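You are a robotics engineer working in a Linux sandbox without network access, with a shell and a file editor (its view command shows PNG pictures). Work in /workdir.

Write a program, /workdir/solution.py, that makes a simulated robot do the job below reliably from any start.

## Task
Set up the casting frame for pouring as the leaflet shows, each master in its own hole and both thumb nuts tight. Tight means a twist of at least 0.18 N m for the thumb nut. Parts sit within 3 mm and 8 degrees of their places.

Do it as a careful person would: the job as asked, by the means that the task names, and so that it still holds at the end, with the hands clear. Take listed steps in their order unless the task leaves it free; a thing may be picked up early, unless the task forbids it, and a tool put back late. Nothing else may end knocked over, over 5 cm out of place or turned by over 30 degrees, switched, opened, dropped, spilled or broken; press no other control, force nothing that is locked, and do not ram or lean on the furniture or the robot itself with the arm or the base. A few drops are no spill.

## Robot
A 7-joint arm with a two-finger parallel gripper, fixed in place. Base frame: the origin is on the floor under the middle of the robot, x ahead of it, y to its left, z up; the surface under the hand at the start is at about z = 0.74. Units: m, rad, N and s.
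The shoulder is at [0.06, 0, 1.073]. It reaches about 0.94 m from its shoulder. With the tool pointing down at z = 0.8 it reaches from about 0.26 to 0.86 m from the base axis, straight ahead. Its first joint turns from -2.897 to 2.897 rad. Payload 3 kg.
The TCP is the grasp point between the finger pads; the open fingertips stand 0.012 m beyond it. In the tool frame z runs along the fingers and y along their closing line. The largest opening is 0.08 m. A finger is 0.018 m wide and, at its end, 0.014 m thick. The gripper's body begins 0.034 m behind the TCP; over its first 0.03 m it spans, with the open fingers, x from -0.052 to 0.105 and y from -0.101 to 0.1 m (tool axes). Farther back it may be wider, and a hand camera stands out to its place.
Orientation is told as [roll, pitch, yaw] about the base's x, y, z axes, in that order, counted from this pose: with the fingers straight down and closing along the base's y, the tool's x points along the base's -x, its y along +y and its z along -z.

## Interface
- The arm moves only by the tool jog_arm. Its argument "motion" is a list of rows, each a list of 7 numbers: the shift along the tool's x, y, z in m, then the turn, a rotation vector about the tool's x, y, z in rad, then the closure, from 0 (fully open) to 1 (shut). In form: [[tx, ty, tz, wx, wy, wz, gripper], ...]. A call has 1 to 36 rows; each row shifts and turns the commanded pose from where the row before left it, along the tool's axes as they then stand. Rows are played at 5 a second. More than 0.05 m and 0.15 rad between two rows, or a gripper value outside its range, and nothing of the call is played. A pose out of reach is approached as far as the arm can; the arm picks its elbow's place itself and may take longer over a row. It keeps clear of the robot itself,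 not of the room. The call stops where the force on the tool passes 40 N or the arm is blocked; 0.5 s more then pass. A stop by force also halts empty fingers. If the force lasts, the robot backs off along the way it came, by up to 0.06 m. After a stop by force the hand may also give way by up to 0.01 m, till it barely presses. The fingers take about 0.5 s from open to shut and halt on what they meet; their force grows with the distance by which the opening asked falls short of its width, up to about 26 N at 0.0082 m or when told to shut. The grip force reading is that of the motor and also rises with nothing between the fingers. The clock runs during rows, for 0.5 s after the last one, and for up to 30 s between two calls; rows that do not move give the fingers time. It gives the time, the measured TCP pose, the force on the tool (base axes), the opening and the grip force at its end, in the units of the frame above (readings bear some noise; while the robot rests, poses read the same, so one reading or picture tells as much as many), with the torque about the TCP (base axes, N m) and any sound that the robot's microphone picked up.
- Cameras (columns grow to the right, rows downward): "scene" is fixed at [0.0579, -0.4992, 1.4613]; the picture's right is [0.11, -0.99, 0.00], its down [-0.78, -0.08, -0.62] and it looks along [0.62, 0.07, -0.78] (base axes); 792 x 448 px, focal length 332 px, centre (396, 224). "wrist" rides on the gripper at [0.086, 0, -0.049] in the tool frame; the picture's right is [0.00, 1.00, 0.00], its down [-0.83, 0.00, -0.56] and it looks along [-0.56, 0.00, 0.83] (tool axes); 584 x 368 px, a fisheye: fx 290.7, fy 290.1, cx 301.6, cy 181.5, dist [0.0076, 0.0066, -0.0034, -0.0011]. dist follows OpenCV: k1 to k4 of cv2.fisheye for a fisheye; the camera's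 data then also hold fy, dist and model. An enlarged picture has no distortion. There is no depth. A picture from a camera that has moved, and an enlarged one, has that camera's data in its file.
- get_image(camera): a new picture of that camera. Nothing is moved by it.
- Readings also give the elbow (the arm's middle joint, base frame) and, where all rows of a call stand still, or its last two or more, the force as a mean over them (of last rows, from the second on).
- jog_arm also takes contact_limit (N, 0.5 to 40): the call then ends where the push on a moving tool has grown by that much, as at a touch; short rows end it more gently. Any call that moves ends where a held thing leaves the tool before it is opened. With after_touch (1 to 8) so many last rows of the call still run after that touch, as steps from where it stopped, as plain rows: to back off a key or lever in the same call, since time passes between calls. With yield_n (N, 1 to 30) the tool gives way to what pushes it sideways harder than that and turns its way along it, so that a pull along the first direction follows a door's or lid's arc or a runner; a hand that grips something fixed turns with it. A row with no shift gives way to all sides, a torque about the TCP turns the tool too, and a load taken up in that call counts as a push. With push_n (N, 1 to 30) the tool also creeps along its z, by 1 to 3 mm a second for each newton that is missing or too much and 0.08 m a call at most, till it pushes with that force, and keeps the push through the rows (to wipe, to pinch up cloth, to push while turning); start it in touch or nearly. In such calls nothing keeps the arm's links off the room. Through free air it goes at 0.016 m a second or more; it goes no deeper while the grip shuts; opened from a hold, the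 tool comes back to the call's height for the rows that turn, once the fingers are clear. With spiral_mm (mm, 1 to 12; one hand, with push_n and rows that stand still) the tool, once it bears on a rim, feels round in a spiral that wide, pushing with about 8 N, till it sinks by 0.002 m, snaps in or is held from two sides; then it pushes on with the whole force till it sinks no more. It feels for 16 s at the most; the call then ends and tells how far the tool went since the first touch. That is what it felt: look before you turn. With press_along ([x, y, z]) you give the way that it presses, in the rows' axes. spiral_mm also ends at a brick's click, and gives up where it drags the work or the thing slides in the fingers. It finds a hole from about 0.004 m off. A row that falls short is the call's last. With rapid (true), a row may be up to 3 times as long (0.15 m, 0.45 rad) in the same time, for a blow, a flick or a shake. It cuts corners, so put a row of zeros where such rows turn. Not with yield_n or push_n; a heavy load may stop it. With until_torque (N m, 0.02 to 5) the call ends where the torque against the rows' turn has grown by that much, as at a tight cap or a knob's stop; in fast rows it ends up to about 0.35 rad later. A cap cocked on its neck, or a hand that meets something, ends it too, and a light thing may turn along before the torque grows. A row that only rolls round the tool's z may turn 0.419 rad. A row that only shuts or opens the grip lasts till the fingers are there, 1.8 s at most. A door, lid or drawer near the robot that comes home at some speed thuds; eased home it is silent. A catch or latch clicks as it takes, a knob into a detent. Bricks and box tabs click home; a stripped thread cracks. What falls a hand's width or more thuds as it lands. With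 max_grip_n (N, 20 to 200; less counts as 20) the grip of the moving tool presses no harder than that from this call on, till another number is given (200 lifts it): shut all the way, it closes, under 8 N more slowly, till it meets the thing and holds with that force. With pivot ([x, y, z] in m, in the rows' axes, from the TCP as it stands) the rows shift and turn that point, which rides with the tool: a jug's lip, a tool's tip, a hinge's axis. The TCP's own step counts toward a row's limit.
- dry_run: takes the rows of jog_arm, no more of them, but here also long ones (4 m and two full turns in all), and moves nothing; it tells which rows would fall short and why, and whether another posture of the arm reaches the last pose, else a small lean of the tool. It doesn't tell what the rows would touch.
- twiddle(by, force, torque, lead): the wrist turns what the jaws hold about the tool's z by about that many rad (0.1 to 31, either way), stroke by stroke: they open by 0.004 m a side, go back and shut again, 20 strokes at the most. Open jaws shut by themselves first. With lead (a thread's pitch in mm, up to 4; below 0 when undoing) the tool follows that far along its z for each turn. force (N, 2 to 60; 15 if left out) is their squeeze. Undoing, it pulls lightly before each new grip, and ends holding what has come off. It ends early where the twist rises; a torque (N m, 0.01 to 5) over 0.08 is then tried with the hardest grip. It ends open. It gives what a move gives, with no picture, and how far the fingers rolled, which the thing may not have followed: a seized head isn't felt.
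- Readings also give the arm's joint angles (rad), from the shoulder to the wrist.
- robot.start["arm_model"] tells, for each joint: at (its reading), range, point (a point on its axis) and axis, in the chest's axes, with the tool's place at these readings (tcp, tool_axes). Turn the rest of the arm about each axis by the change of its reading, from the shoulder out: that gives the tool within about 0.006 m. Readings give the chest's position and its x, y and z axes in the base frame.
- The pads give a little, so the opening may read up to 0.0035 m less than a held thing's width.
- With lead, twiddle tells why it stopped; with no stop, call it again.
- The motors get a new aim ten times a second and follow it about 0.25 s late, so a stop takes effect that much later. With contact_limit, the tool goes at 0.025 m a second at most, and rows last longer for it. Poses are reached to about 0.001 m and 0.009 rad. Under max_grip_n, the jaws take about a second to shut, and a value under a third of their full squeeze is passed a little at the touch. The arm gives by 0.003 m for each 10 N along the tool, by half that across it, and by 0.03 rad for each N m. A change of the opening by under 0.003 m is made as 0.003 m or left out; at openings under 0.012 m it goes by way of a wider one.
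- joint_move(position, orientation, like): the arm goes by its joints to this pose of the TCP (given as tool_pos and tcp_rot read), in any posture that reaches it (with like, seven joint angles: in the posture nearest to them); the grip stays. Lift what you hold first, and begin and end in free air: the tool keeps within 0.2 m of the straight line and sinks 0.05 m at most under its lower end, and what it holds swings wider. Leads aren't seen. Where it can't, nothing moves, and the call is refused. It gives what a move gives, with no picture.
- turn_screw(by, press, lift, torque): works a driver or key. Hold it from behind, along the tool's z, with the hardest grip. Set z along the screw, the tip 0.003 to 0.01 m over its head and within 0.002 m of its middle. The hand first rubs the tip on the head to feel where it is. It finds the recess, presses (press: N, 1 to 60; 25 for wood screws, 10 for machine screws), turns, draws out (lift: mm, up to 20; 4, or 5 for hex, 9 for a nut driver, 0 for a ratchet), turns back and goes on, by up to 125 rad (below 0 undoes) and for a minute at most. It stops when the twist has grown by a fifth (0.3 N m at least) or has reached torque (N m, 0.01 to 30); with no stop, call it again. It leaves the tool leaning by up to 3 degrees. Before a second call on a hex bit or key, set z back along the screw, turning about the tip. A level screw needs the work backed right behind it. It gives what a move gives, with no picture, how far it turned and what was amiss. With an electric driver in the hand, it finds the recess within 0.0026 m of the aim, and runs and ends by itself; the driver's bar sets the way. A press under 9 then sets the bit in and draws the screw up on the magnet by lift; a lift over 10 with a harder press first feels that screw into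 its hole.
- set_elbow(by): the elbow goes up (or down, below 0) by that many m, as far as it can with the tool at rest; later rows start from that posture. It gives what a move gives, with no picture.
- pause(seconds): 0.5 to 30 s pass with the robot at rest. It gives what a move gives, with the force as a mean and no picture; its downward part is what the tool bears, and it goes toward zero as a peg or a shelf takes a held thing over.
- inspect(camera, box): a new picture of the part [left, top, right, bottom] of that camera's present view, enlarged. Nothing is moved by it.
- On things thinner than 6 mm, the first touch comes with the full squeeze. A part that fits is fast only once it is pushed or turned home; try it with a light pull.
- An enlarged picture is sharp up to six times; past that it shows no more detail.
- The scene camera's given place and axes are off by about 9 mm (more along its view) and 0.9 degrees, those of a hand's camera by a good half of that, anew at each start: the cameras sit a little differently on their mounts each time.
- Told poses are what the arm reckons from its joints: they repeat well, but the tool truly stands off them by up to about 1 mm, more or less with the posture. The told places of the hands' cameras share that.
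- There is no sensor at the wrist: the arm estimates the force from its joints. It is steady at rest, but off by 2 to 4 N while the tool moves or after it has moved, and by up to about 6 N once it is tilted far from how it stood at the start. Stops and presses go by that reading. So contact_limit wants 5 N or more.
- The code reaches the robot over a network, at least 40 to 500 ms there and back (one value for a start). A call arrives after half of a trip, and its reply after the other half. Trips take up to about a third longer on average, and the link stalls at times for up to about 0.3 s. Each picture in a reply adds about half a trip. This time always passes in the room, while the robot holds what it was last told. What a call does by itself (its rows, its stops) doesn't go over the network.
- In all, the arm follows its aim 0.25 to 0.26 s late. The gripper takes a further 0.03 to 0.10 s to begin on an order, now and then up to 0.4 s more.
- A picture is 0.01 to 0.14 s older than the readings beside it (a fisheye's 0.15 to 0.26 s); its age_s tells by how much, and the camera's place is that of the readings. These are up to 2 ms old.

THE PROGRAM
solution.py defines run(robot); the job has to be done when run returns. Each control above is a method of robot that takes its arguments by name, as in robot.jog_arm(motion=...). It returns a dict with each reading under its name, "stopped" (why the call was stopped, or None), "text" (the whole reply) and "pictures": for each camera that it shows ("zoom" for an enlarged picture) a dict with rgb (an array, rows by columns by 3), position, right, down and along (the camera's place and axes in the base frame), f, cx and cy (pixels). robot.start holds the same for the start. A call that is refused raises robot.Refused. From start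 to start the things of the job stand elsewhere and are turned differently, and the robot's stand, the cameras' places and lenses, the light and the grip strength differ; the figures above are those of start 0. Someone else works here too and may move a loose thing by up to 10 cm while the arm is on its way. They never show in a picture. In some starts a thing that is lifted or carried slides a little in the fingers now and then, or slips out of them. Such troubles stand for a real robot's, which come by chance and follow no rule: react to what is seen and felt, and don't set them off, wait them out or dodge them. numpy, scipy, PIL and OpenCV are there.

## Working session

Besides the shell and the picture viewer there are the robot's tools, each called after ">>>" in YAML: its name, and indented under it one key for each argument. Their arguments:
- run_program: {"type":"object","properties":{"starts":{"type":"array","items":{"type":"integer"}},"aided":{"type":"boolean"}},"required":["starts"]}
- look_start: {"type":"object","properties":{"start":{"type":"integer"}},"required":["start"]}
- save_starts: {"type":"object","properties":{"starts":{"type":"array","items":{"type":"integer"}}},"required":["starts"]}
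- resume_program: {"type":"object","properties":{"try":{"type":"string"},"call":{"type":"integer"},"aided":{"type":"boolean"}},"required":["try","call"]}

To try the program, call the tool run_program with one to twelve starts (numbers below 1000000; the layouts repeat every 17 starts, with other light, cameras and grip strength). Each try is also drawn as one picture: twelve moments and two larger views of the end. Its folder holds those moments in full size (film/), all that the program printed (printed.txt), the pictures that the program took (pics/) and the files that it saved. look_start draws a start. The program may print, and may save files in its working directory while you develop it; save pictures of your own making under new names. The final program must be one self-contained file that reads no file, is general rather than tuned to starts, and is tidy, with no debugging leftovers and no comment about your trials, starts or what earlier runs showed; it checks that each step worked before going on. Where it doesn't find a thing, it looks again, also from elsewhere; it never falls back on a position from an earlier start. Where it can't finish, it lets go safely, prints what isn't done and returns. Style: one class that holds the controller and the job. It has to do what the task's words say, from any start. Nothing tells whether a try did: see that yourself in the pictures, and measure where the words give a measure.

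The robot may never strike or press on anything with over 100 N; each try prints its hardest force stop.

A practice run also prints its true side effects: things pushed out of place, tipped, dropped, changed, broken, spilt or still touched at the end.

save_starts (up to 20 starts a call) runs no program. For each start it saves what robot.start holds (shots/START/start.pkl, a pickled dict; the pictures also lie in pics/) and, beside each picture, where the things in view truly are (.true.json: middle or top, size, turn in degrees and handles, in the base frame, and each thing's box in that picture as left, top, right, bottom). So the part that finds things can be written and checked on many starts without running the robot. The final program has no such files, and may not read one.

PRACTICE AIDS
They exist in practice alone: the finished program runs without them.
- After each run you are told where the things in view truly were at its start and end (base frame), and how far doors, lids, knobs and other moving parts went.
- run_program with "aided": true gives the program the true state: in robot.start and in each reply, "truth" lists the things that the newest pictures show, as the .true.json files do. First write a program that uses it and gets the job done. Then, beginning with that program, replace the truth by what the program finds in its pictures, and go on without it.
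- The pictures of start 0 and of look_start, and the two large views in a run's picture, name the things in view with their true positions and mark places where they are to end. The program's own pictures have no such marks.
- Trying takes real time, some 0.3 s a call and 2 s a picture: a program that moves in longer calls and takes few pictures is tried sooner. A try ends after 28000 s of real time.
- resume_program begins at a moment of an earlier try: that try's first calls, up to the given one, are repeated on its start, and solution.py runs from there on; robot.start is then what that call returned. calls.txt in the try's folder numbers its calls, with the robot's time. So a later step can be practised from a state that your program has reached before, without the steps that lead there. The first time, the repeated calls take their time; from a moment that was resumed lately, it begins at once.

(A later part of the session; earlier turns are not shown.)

View /workdir/m.png

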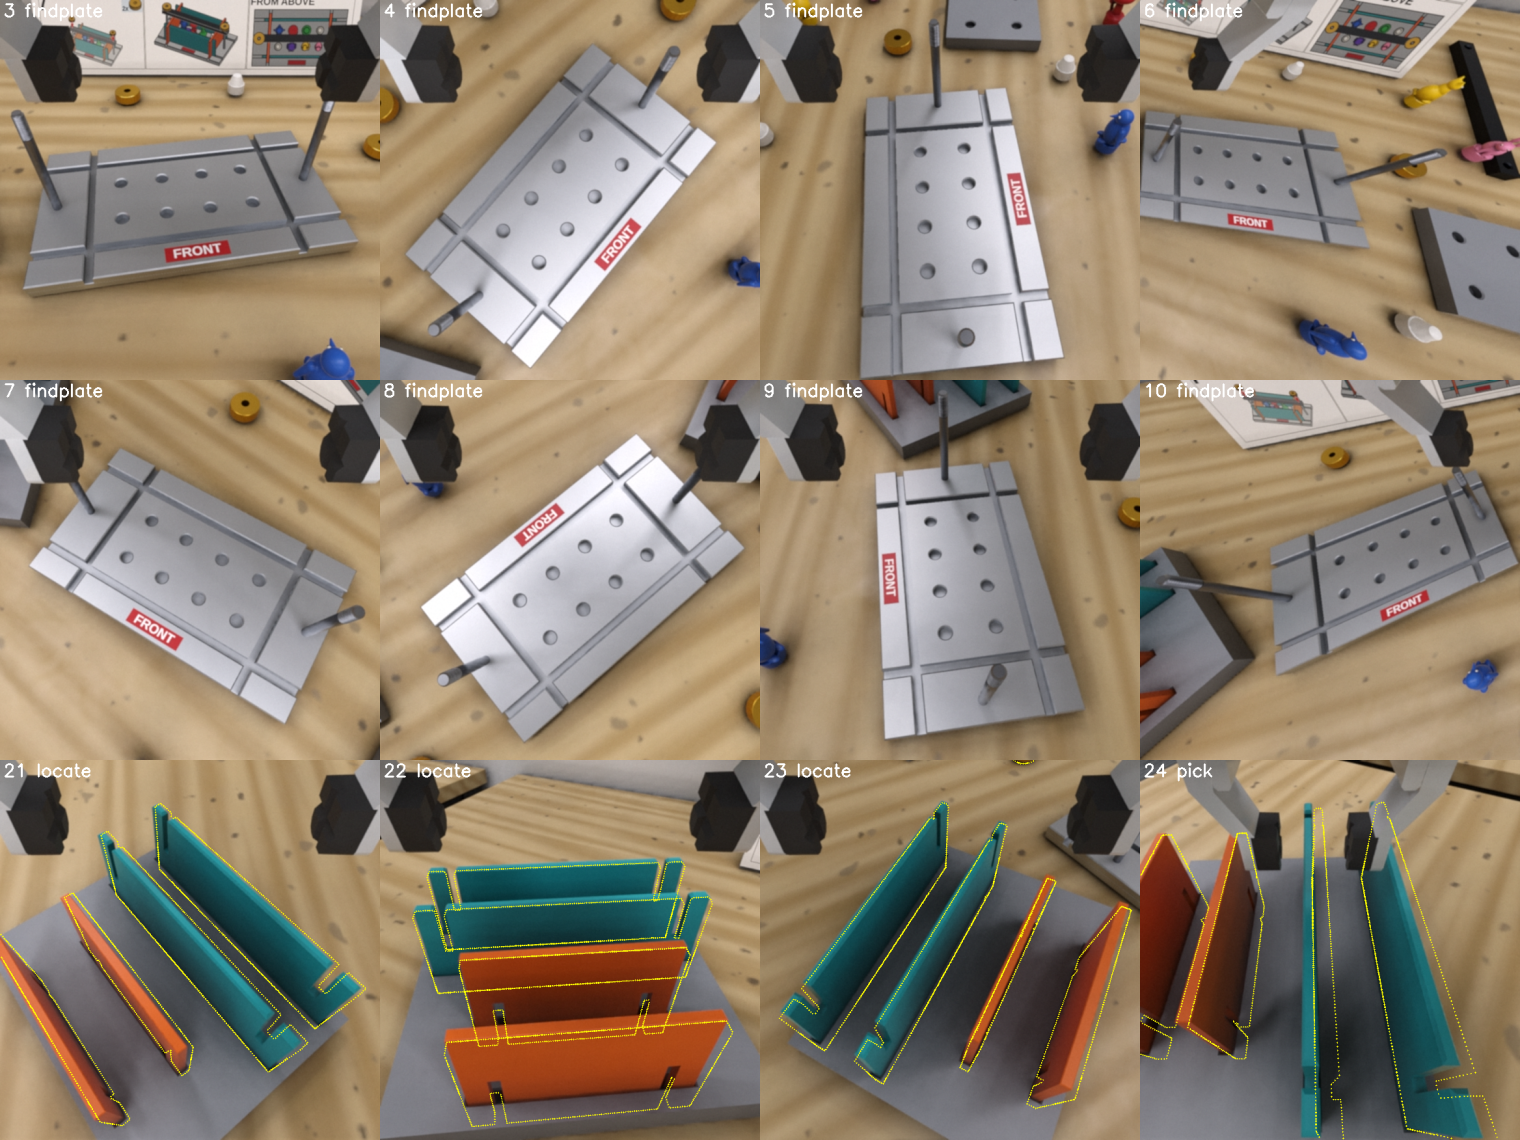

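```bash
cd /workdir && wc -l src/*.py && cat src/a_head.py src/b_shapes.py
```

```text
    98 src/a_head.py
   199 src/b_shapes.py
   150 src/c_arm.py
   357 src/d_see.py
   272 src/e_survey.py
   329 src/f_plan.py
   456 src/g_job.py
  1861 total
"""Sets up the casting frame: masters, walls, clamp bar and thumb nuts, in the leaflet's order.

Every part is measured by fitting its shape to the wrist camera's pictures: on the table, in the
fingers and at its place. Poses are 4 x 4 matrices in m; the parts' dimensions are given in mm.
"""
from itertools import chain, islice, product
from types import SimpleNamespace

import cv2
import numpy as np
from scipy import ndimage
from scipy.spatial import ConvexHull, cKDTree
from scipy.spatial.transform import Rotation

MM = 1e-3
UP = np.array([0.0, 0.0, 1.0])
SHOULDER = np.array([0.06, 0.0, 0.0])
FINGERS_DOWN = np.diag([-1.0, 1.0, -1.0, 1.0])


def pose(at=(0, 0, 0), turn=(0, 0, 0)):
    """The pose with this place and rotation vector."""
    matrix = np.eye(4)
    matrix[:3, :3] = Rotation.from_rotvec(np.array(turn, float)).as_matrix()
    matrix[:3, 3] = at
    return matrix


def upright(at, yaw):
    return pose(at, yaw * UP)


def inverse(matrix):
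    return np.linalg.inv(matrix)


def carry(matrix, points):
    return np.asarray(points, float) @ matrix[:3, :3].T + matrix[:3, 3]


def shifted(matrix, by):
    return pose(by) @ matrix


def about(point, turn):
    """The move that turns things about a point."""
    return pose(point, turn) @ pose(-np.asarray(point))


def turn_of(matrix):
    return Rotation.from_matrix(matrix[..., :3, :3]).as_rotvec()


def yaw_of(matrix):
    return np.arctan2(matrix[1, 0], matrix[0, 0])


def tilt_of(matrix):
    return np.arccos(np.clip(matrix[2, 2], -1, 1))


def wrap(angle):
    return (angle + np.pi) % (2 * np.pi) - np.pi


def norm(vectors):
    return np.linalg.norm(vectors, axis=-1)


def heading(angle):
    return np.array([np.cos(angle), np.sin(angle), 0.0])


def polar(point):
    """Bearing and distance from the shoulder's upright axis."""
    x, y = point[0] - SHOULDER[0], point[1] - SHOULDER[1]
    return np.arctan2(y, x), np.hypot(x, y)


def to_course(tool):
    """A tool pose as bearing, distance, height, lean (two numbers) and roll, in which paths are drawn."""
    bearing, distance = polar(tool[:3, 3])
    local = upright((0, 0, 0), -bearing) @ tool @ FINGERS_DOWN
    axis = np.cross(UP, local[:3, 2])
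    lean = axis / max(norm(axis), 1e-9) * tilt_of(local)
    roll = yaw_of(pose(turn=-lean) @ local)
    return np.array([bearing, distance, tool[2, 3], lean[0], lean[1], wrap(roll - MID_ROLL) + MID_ROLL])


def from_course(course):
    bearing, distance, height, side, forward, roll = course
    return (upright(SHOULDER + distance * heading(bearing) + height * UP, bearing)
            @ pose(turn=(side, forward, 0)) @ upright((0, 0, 0), roll) @ FINGERS_DOWN)


MID_ROLL = 0.785
CAMERA = pose((0.086, 0, -0.049))
CAMERA[:3, :3] = np.array([[0, -0.8277, -0.5611], [1, 0, 0], [0, -0.5611, 0.8277]]) / np.hypot(0.8277, 0.5611)


def ball(x, y, z, *radii):
    count = 260 if max(radii) > 5 else 70
    height = (np.arange(count) + 0.5) * 2 / count - 1
    around = np.arange(count) * np.pi * (3 - np.sqrt(5))
    unit = np.c_[np.sqrt(1 - height ** 2) * np.cos(around), np.sqrt(1 - height ** 2) * np.sin(around), height]
    return (unit * radii * (1 + 1.5 / count) + [x, y, z]) * MM


def rod(*ends):
    return np.vstack([ball(*ends[:4]), ball(*ends[4:])])


def drum(*levels, x=0):
    """A round piece through these heights and radii."""
    ring = np.array([heading(angle) for angle in np.arange(40) * np.pi / 20])
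    return np.vstack([ring * radius + [x, 0, z] for z, radius in zip(levels[::2], levels[1::2])]) * MM


def block(xs, ys, zs):
    return np.array([(x, y, z) for x in xs for y in ys for z in zs]) * MM


def pair(piece, axis=0):
    return piece, piece * np.where(np.arange(3) == axis, -1, 1)


def skin(pieces, spacing):
    """Points about this far apart on the faces of convex pieces."""
    points = []
    for piece in pieces:
        for a, b, c in piece[ConvexHull(piece).simplices]:
            count = int(max(norm(b - a), norm(c - a), norm(c - b)) / spacing) + 1
            u, v = np.array(np.triu_indices(count + 1))[..., None] / count
            points.append(a + (b - a) * u + (c - a) * (1 - v))
    points = np.vstack(points)
    return points[np.unique(np.round(points / spacing), axis=0, return_index=True)[1]]


def before_lens(piece, depths):
    """What is left of a convex piece where its corners' depths are positive."""
    front = depths > 0
    shares = depths[front, None] / (depths[front, None] - depths[~front])
    cuts = piece[front, None] + shares[..., None] * (piece[~front] - piece[front, None])
    return np.vstack([piece[front], cuts.reshape(-1, 3)])


def figure(*pieces):
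    """A master's origin is the end of its peg, and it faces along -y."""
    return [drum(0, 4, 1.1, 5, 6, 5), drum(6.1, 10, 16.3, 10, 17, 9.2), *pieces]


def long_wall():
    def length(x0, x1):
        return np.vstack([block((x0, x1), (-3, 3), (0, 70)), block((x0 + 1, x1 - 1), (-1.5, 1.5), (72,))])
    return [block((-95, 95), (-3, 3), (0, 36)), length(-76.1, 76.1), *pair(length(82.9, 95))]


def short_wall():
    return [block((-61, 61), (-3, 3), (36, 72)), block((-42.1, 42.1), (-3, 3), (0, 72)),
            *pair(block((48.9, 61), (-3, 3), (0, 72)))]


def fingers(opening):
    half = opening / 2 / MM
    pad = block((-9, 9), (half, half + 14), (-6, 12))
    link = np.vstack([block((-9, 9), (half + 6, half + 14), (-6,)), block((-11, 11), (half + 12, half + 26), (-25, -34))])
    return [*pair(pad, 1), *pair(link, 1)]


def kind(colour, pieces, turns, family):
    """A sort of part. `turns` tells in how many turns about its upright axis it looks the same, 0 if in all."""
    corners = np.vstack(pieces)
    corners = corners[ConvexHull(corners).vertices]
    return SimpleNamespace(colour=colour, pieces=pieces, turns=turns, family=family, corners=corners,
                           middle=UP * corners[:, 2].max() / 2, radius=np.ptp(corners, axis=0).max() / 2,
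                           small=family in ("master", "nut"), sunk=11 * MM if family == "wall" else -1,
                           skin=skin(pieces, 1.5 * MM), highest_grip=52 * MM)


KINDS = {
    "cone": kind("white", figure(drum(17, 9.1, 27.8, 4.9)), 0, "master"),
    "pawn": kind("green", figure(
        ball(0, 0, 51.5, 7.1), ball(0, 0, 43, 7.8, 7.8, 1.5), drum(23, 7.4, 43, 3.0),
        ball(0, 0, 18, 12.5, 12.5, 6)), 0, "master"),
    "mushroom": kind("red", figure(
        ball(0, 0, 41.5, 13.1, 13.1, 6.8), drum(18, 5, 38, 3.5), ball(0, 0, 17.3, 10, 10, 1.9),
        rod(7.4, -3.7, 19.3, 1.9, 10.1, -5, 27.5, 1.8), ball(9.7, -4.9, 27.3, 4.1, 4.1, 2.5)), 1, "master"),
    "penguin": kind("blue", figure(
        rod(0, -6.1, 47.5, 2.1, 0, -12.4, 46.5, 0.4), ball(0, 0, 29.8, 10.2, 9.4, 15.8), ball(0, -0.9, 47.5, 6.8),
        *pair(rod(9.1, 0, 39, 2.7, 14.1, 0.7, 25.5, 1.3)), *pair(ball(4.1, -7.8, 17.5, 2.8, 4.5, 1.2)),
        ball(0, 9.6, 18.2, 3.6, 4.2, 1.9)), 1, "master"),
    "owl": kind("purple", figure(
        ball(0, 0, 31.5, 11.8, 10.5, 17.3), ball(0, -0.9, 48, 10.5, 9.1, 8.3), *pair(rod(5.6, 0, 52.2, 3, 9.1, 0, 58.5, 0.7)),
        *pair(ball(10.5, 1.2, 32.5, 2.8, 7, 11.2)), *pair(ball(4.1, -8.5, 18.2, 3.2, 3.9, 1.7)),
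        rod(0, -9.1, 47.2, 1.9, 0, -11.6, 44.5, 0.5)), 1, "master"),
    "cat": kind("yellow", figure(
        ball(0, 1.9, 26.6, 9.2, 10.3, 11.1), ball(0, -1.5, 36.6, 6.5, 6.2, 8.1), ball(0, -3.4, 46.6, 6.9, 6.1, 5.8),
        *pair(rod(3.6, -2.6, 49.3, 2.5, 5.3, -2.6, 54.8, 0.7)), *pair(rod(2.9, -5.5, 34, 2.5, 3, -7.1, 18, 2.6)),
        *pair(ball(6.6, -1.4, 18, 2.8, 7, 2.2)), rod(0, 11.6, 19, 1.5, 9.4, 10, 18.4, 1.8),
        rod(9.4, 10, 18.4, 1.8, 12.2, 0.7, 18.4, 1.8), rod(12.2, 0.7, 18.4, 1.8, 11.1, -7, 18.6, 0.6)), 1, "master"),
    "rabbit": kind("pink", figure(
        ball(0, 2.2, 24.1, 8, 10.2, 9), ball(0, -4.7, 35.1, 5.5, 6.6, 5.1), *pair(ball(2.9, -1.4, 45.1, 1.9, 1.4, 7.8)),
        ball(0, 12.8, 21.2, 2.9), *pair(rod(2.6, -6.3, 27.6, 1.6, 2.3, -7.6, 17.8, 2.1)),
        *pair(ball(5.8, -0.9, 17.9, 2.7, 8.1, 2.3))), 1, "master"),
    "long wall": kind("teal", long_wall(), 2, "wall"),
    "short wall": kind("orange", short_wall(), 2, "wall"),
    "clamp bar": kind("black", [block((-119, 119), (-10, 10), (0, 12))], 2, "bar"),
    "thumb nut": kind("yellow or glare", [drum(0, 9, 4, 9), drum(4, 14.6, 4.6, 15.1, 13.4, 15.1, 14, 14.6)], 0, "nut"),
}
# To the pads, the penguin with its flippers, feet and tail is one lump that tapers from the flippers up.
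KINDS["penguin"].highest_grip = 32 * MM
KINDS["penguin"].skin = skin([*KINDS["penguin"].pieces[:3], np.vstack(KINDS["penguin"].pieces[3:])], 1.5 * MM)

# The leaflet's steps: each part's x, y, z and turn on the plate, whose FRONT label lies towards -y.
STEPS = [
    [("cone", 54, 20, 10, 0), ("mushroom", -18, 20, 10, 0), ("penguin", -54, 20, 10, 0), ("pawn", 18, 20, 10, 0)],
    [("cone", -54, -20, 10, 0), ("rabbit", 54, -20, 10, 0), ("owl", -18, -20, 10, 0), ("cat", 18, -20, 10, 0)],
    [("long wall", 0, 45.5, 8.8, 0), ("long wall", 0, -45.5, 8.8, 0)],
    [("short wall", 79.5, 0, 8.8, 90), ("short wall", -79.5, 0, 8.8, 90)],
    [("clamp bar", 0, 0, 80.8, 0)],
    [("thumb nut", -106, 0, 92.8, 0), ("thumb nut", 106, 0, 92.8, 0)],
]
PLATE_TOP, STUD_TOP = 16 * MM, 107 * MM
PLATE = kind("grey", [block((-122, 122), (-70, 70), (0, 16))], 1, "plate")
STUDS = pair(drum(16, 4, 105, 4, 107, 2.6, x=106))
PLATE_SKIN = np.vstack([PLATE.skin, skin(STUDS, 1.5 * MM)])
LABEL = kind("label", [block((-24, 24), (-66, -54), (15.8, 16))], 1, "label")
LEAFLET = kind("grey", [carry(pose((0, 0, 2 * MM), (-np.pi / 6, 0, 0)), block((-211, 211), (0, 3), (0, 300)))], 1, "leaflet")

# The hand's points with the fingers shut, and the way each moves as they open.
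FINGER = np.vstack([block(np.linspace(-wide, wide, 7), np.linspace(inner, outer, 6), (z,)) for z, wide, inner, outer in (
    (12, 9, 0, 14), (6, 9, 0, 14), (0, 9, 0, 14), (-6, 9, 0, 14), (-11, 9.5, 6, 17), (-16, 10, 8, 20), (-21, 10.5, 10, 23),
    (-25, 11, 12, 26), (-30, 11, 12, 26))])
BODY = np.vstack([
    block(np.linspace(-24, 24, 10), np.linspace(-104, 104, 41), (-34,)),
    block((-24, 24), np.linspace(-104, 104, 41), (-42, -50)),
    block((-32, 32), np.linspace(-104, 104, 31), (-60, -75, -97)),
    block(np.linspace(-52, -28, 5), np.linspace(-20, 20, 7), (-46, -65, -83)),
    block(np.linspace(32, 85, 9), (-12, 0, 12), (-75,)),
    *[block((x,), np.linspace(-12, 12, 5), (z,)) for x, z in ((79, -66), (89, -60), (99, -53), (106, -63), (112, -74))],
    drum(-115, 46, -150, 60, -200, 60)])
HAND = np.vstack([*pair(FINGER, 1), BODY])
HAND_TRAVEL = np.outer(np.repeat([0.5, -0.5, 0], [len(FINGER), len(FINGER), len(BODY)]), [0, 1, 0])
WRIST = ball(0, 0, 0, 60)[:130:2]

# The survey's map of the table.
CELL = 4 * MM
GRID = np.stack(np.meshgrid(np.arange(-0.5, 1.1, CELL), np.arange(-1.05, 1.05, CELL), [0]), -1)[:, :, 0]


def plate_edges():
    """Points on the edges of the plate's top faces, with the directions that lead off those faces."""
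    marks = []

    def rectangle(x0, x1, y0, y1, sign=1):
        for side, x, y in (-sign, x0, y0), (sign, x1, y1):
            marks.extend((u, y, 0, side) for u in np.linspace(x0 + 3, x1 - 3, int(x1 - x0) // 6))
            marks.extend((x, v, side, 0) for v in np.linspace(y0 + 3, y1 - 3, int(y1 - y0) // 5))

    for xs in (-121, -83.5), (-75.5, 75.5), (83.5, 121):
        for ys in (-69, -49.5), (-41.5, 41.5), (49.5, 69):
            rectangle(*xs, *ys)
    rectangle(-24, 24, -66, -54, -1)
    for _, x, y, _, _ in STEPS[0] + STEPS[1]:
        marks.extend((x + 6.1 * u, y + 6.1 * v, -u, -v) for u, v, _ in map(heading, np.arange(16) * np.pi / 8))
    marks = np.array(marks)
    return np.c_[marks[:, :2] * MM, np.full(len(marks), PLATE_TOP)], np.c_[marks[:, 2:], np.zeros(len(marks))]


PLATE_EDGES, PLATE_EDGE_NORMALS = plate_edges()

# Ranges of hue (degrees), saturation, and brightness as a share of the table's.
COLOURS = {
    "wood": (25, 50, 0.22, 0.6, 0.15, 9), "yellow": (28, 60, 0.66, 1, 0.2, 9), "orange": (8, 26, 0.62, 1, 0.15, 9),
    "red": (348, 367, 0.6, 1, 0.15, 9), "pink": (320, 358, 0.28, 0.62, 0.3, 9), "purple": (248, 305, 0.28, 1, 0.1, 9),
    "blue": (208, 242, 0.36, 1, 0.12, 9), "teal": (162, 198, 0.42, 1, 0.1, 9), "green": (75, 145, 0.33, 1, 0.1, 9),
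    "grey": (0, 360, 0, 0.22, 0.35, 9), "white": (0, 360, 0, 0.26, 0.8, 9), "black": (0, 360, 0, 0.6, 0, 0.33),
    "label": (340, 375, 0.22, 1, 0.3, 9), "glare": (48, 72, 0.25, 1, 1.1, 9),
}
WOOD_RATIOS = np.array([1.145, 1.0, 0.712])

SURVEY_RINGS = (0.5, 0.22), (0.66, 0.1)
CALIBRATION_VIEWS = (0, 0, -0.15), (0, -0.7, 0.5), (0, -1.5, 0.15), (0.3, 0, 0.2), (0, 0.7, 0.3), (0, 2.6, 0.45), (0, 1.6, 0.1), (-0.3, 0, 0.2)
PITCHES = 0, -12, 12, -24, 24, -35, 35, -45, 45
GRIP, TIGHT, NUT_OPENING, LEAD = 26, 0.27, 48 * MM, 1.25 * MM
MOST_SETBACKS, MOST_MOVES = 30, 16
LEVEL = 9, 9, 0.15, 0.02, 0.02, 5
RELEASE, PRESS, RAKE, UPRIGHT_REACH = 7 * MM, 2 * MM, 60 * MM, 0.78

# How far over its seat a part first meets the frame, how far over it it may be let go, the push (N) that it may get,
# and the stride in which it feels lengthwise for its entry. The camera hardly sees a wall or the bar slide in the fingers.
INSERTIONS = {"master": (6 * MM, 2.5 * MM, 11, 1), "long wall": (8 * MM, 5.5 * MM, 12, 0), "short wall": (72 * MM, 40 * MM, 12, 2.7),
              "clamp bar": (27 * MM, 14 * MM, 10, 2.7), "thumb nut": (15 * MM, 11 * MM, 7, 1)}
# Where to try next when a part is stopped at its entry: in strides along the tool's level x, and in mm along its y.
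ASIDE = np.array([(0, 0), (0, 0), (1, 0), (-1, 0), (0, 0.8), (0, -0.8), (2, 0), (-2, 0), (1, 1.5), (-1, -1.5)]) * MM
# How far (mm, degrees) a part may sit off its grasp, along and about the tool's axes.
SMALL_IN_HAND, SLID_IN_HAND, FLAT_IN_HAND = (1, 0.6, 0.25, 3, 1.2, 3), (6, 1, 9, 8, 15, 8), (0.3, 0.1, 0.2, 0.1, 0.5, 0.15)
```

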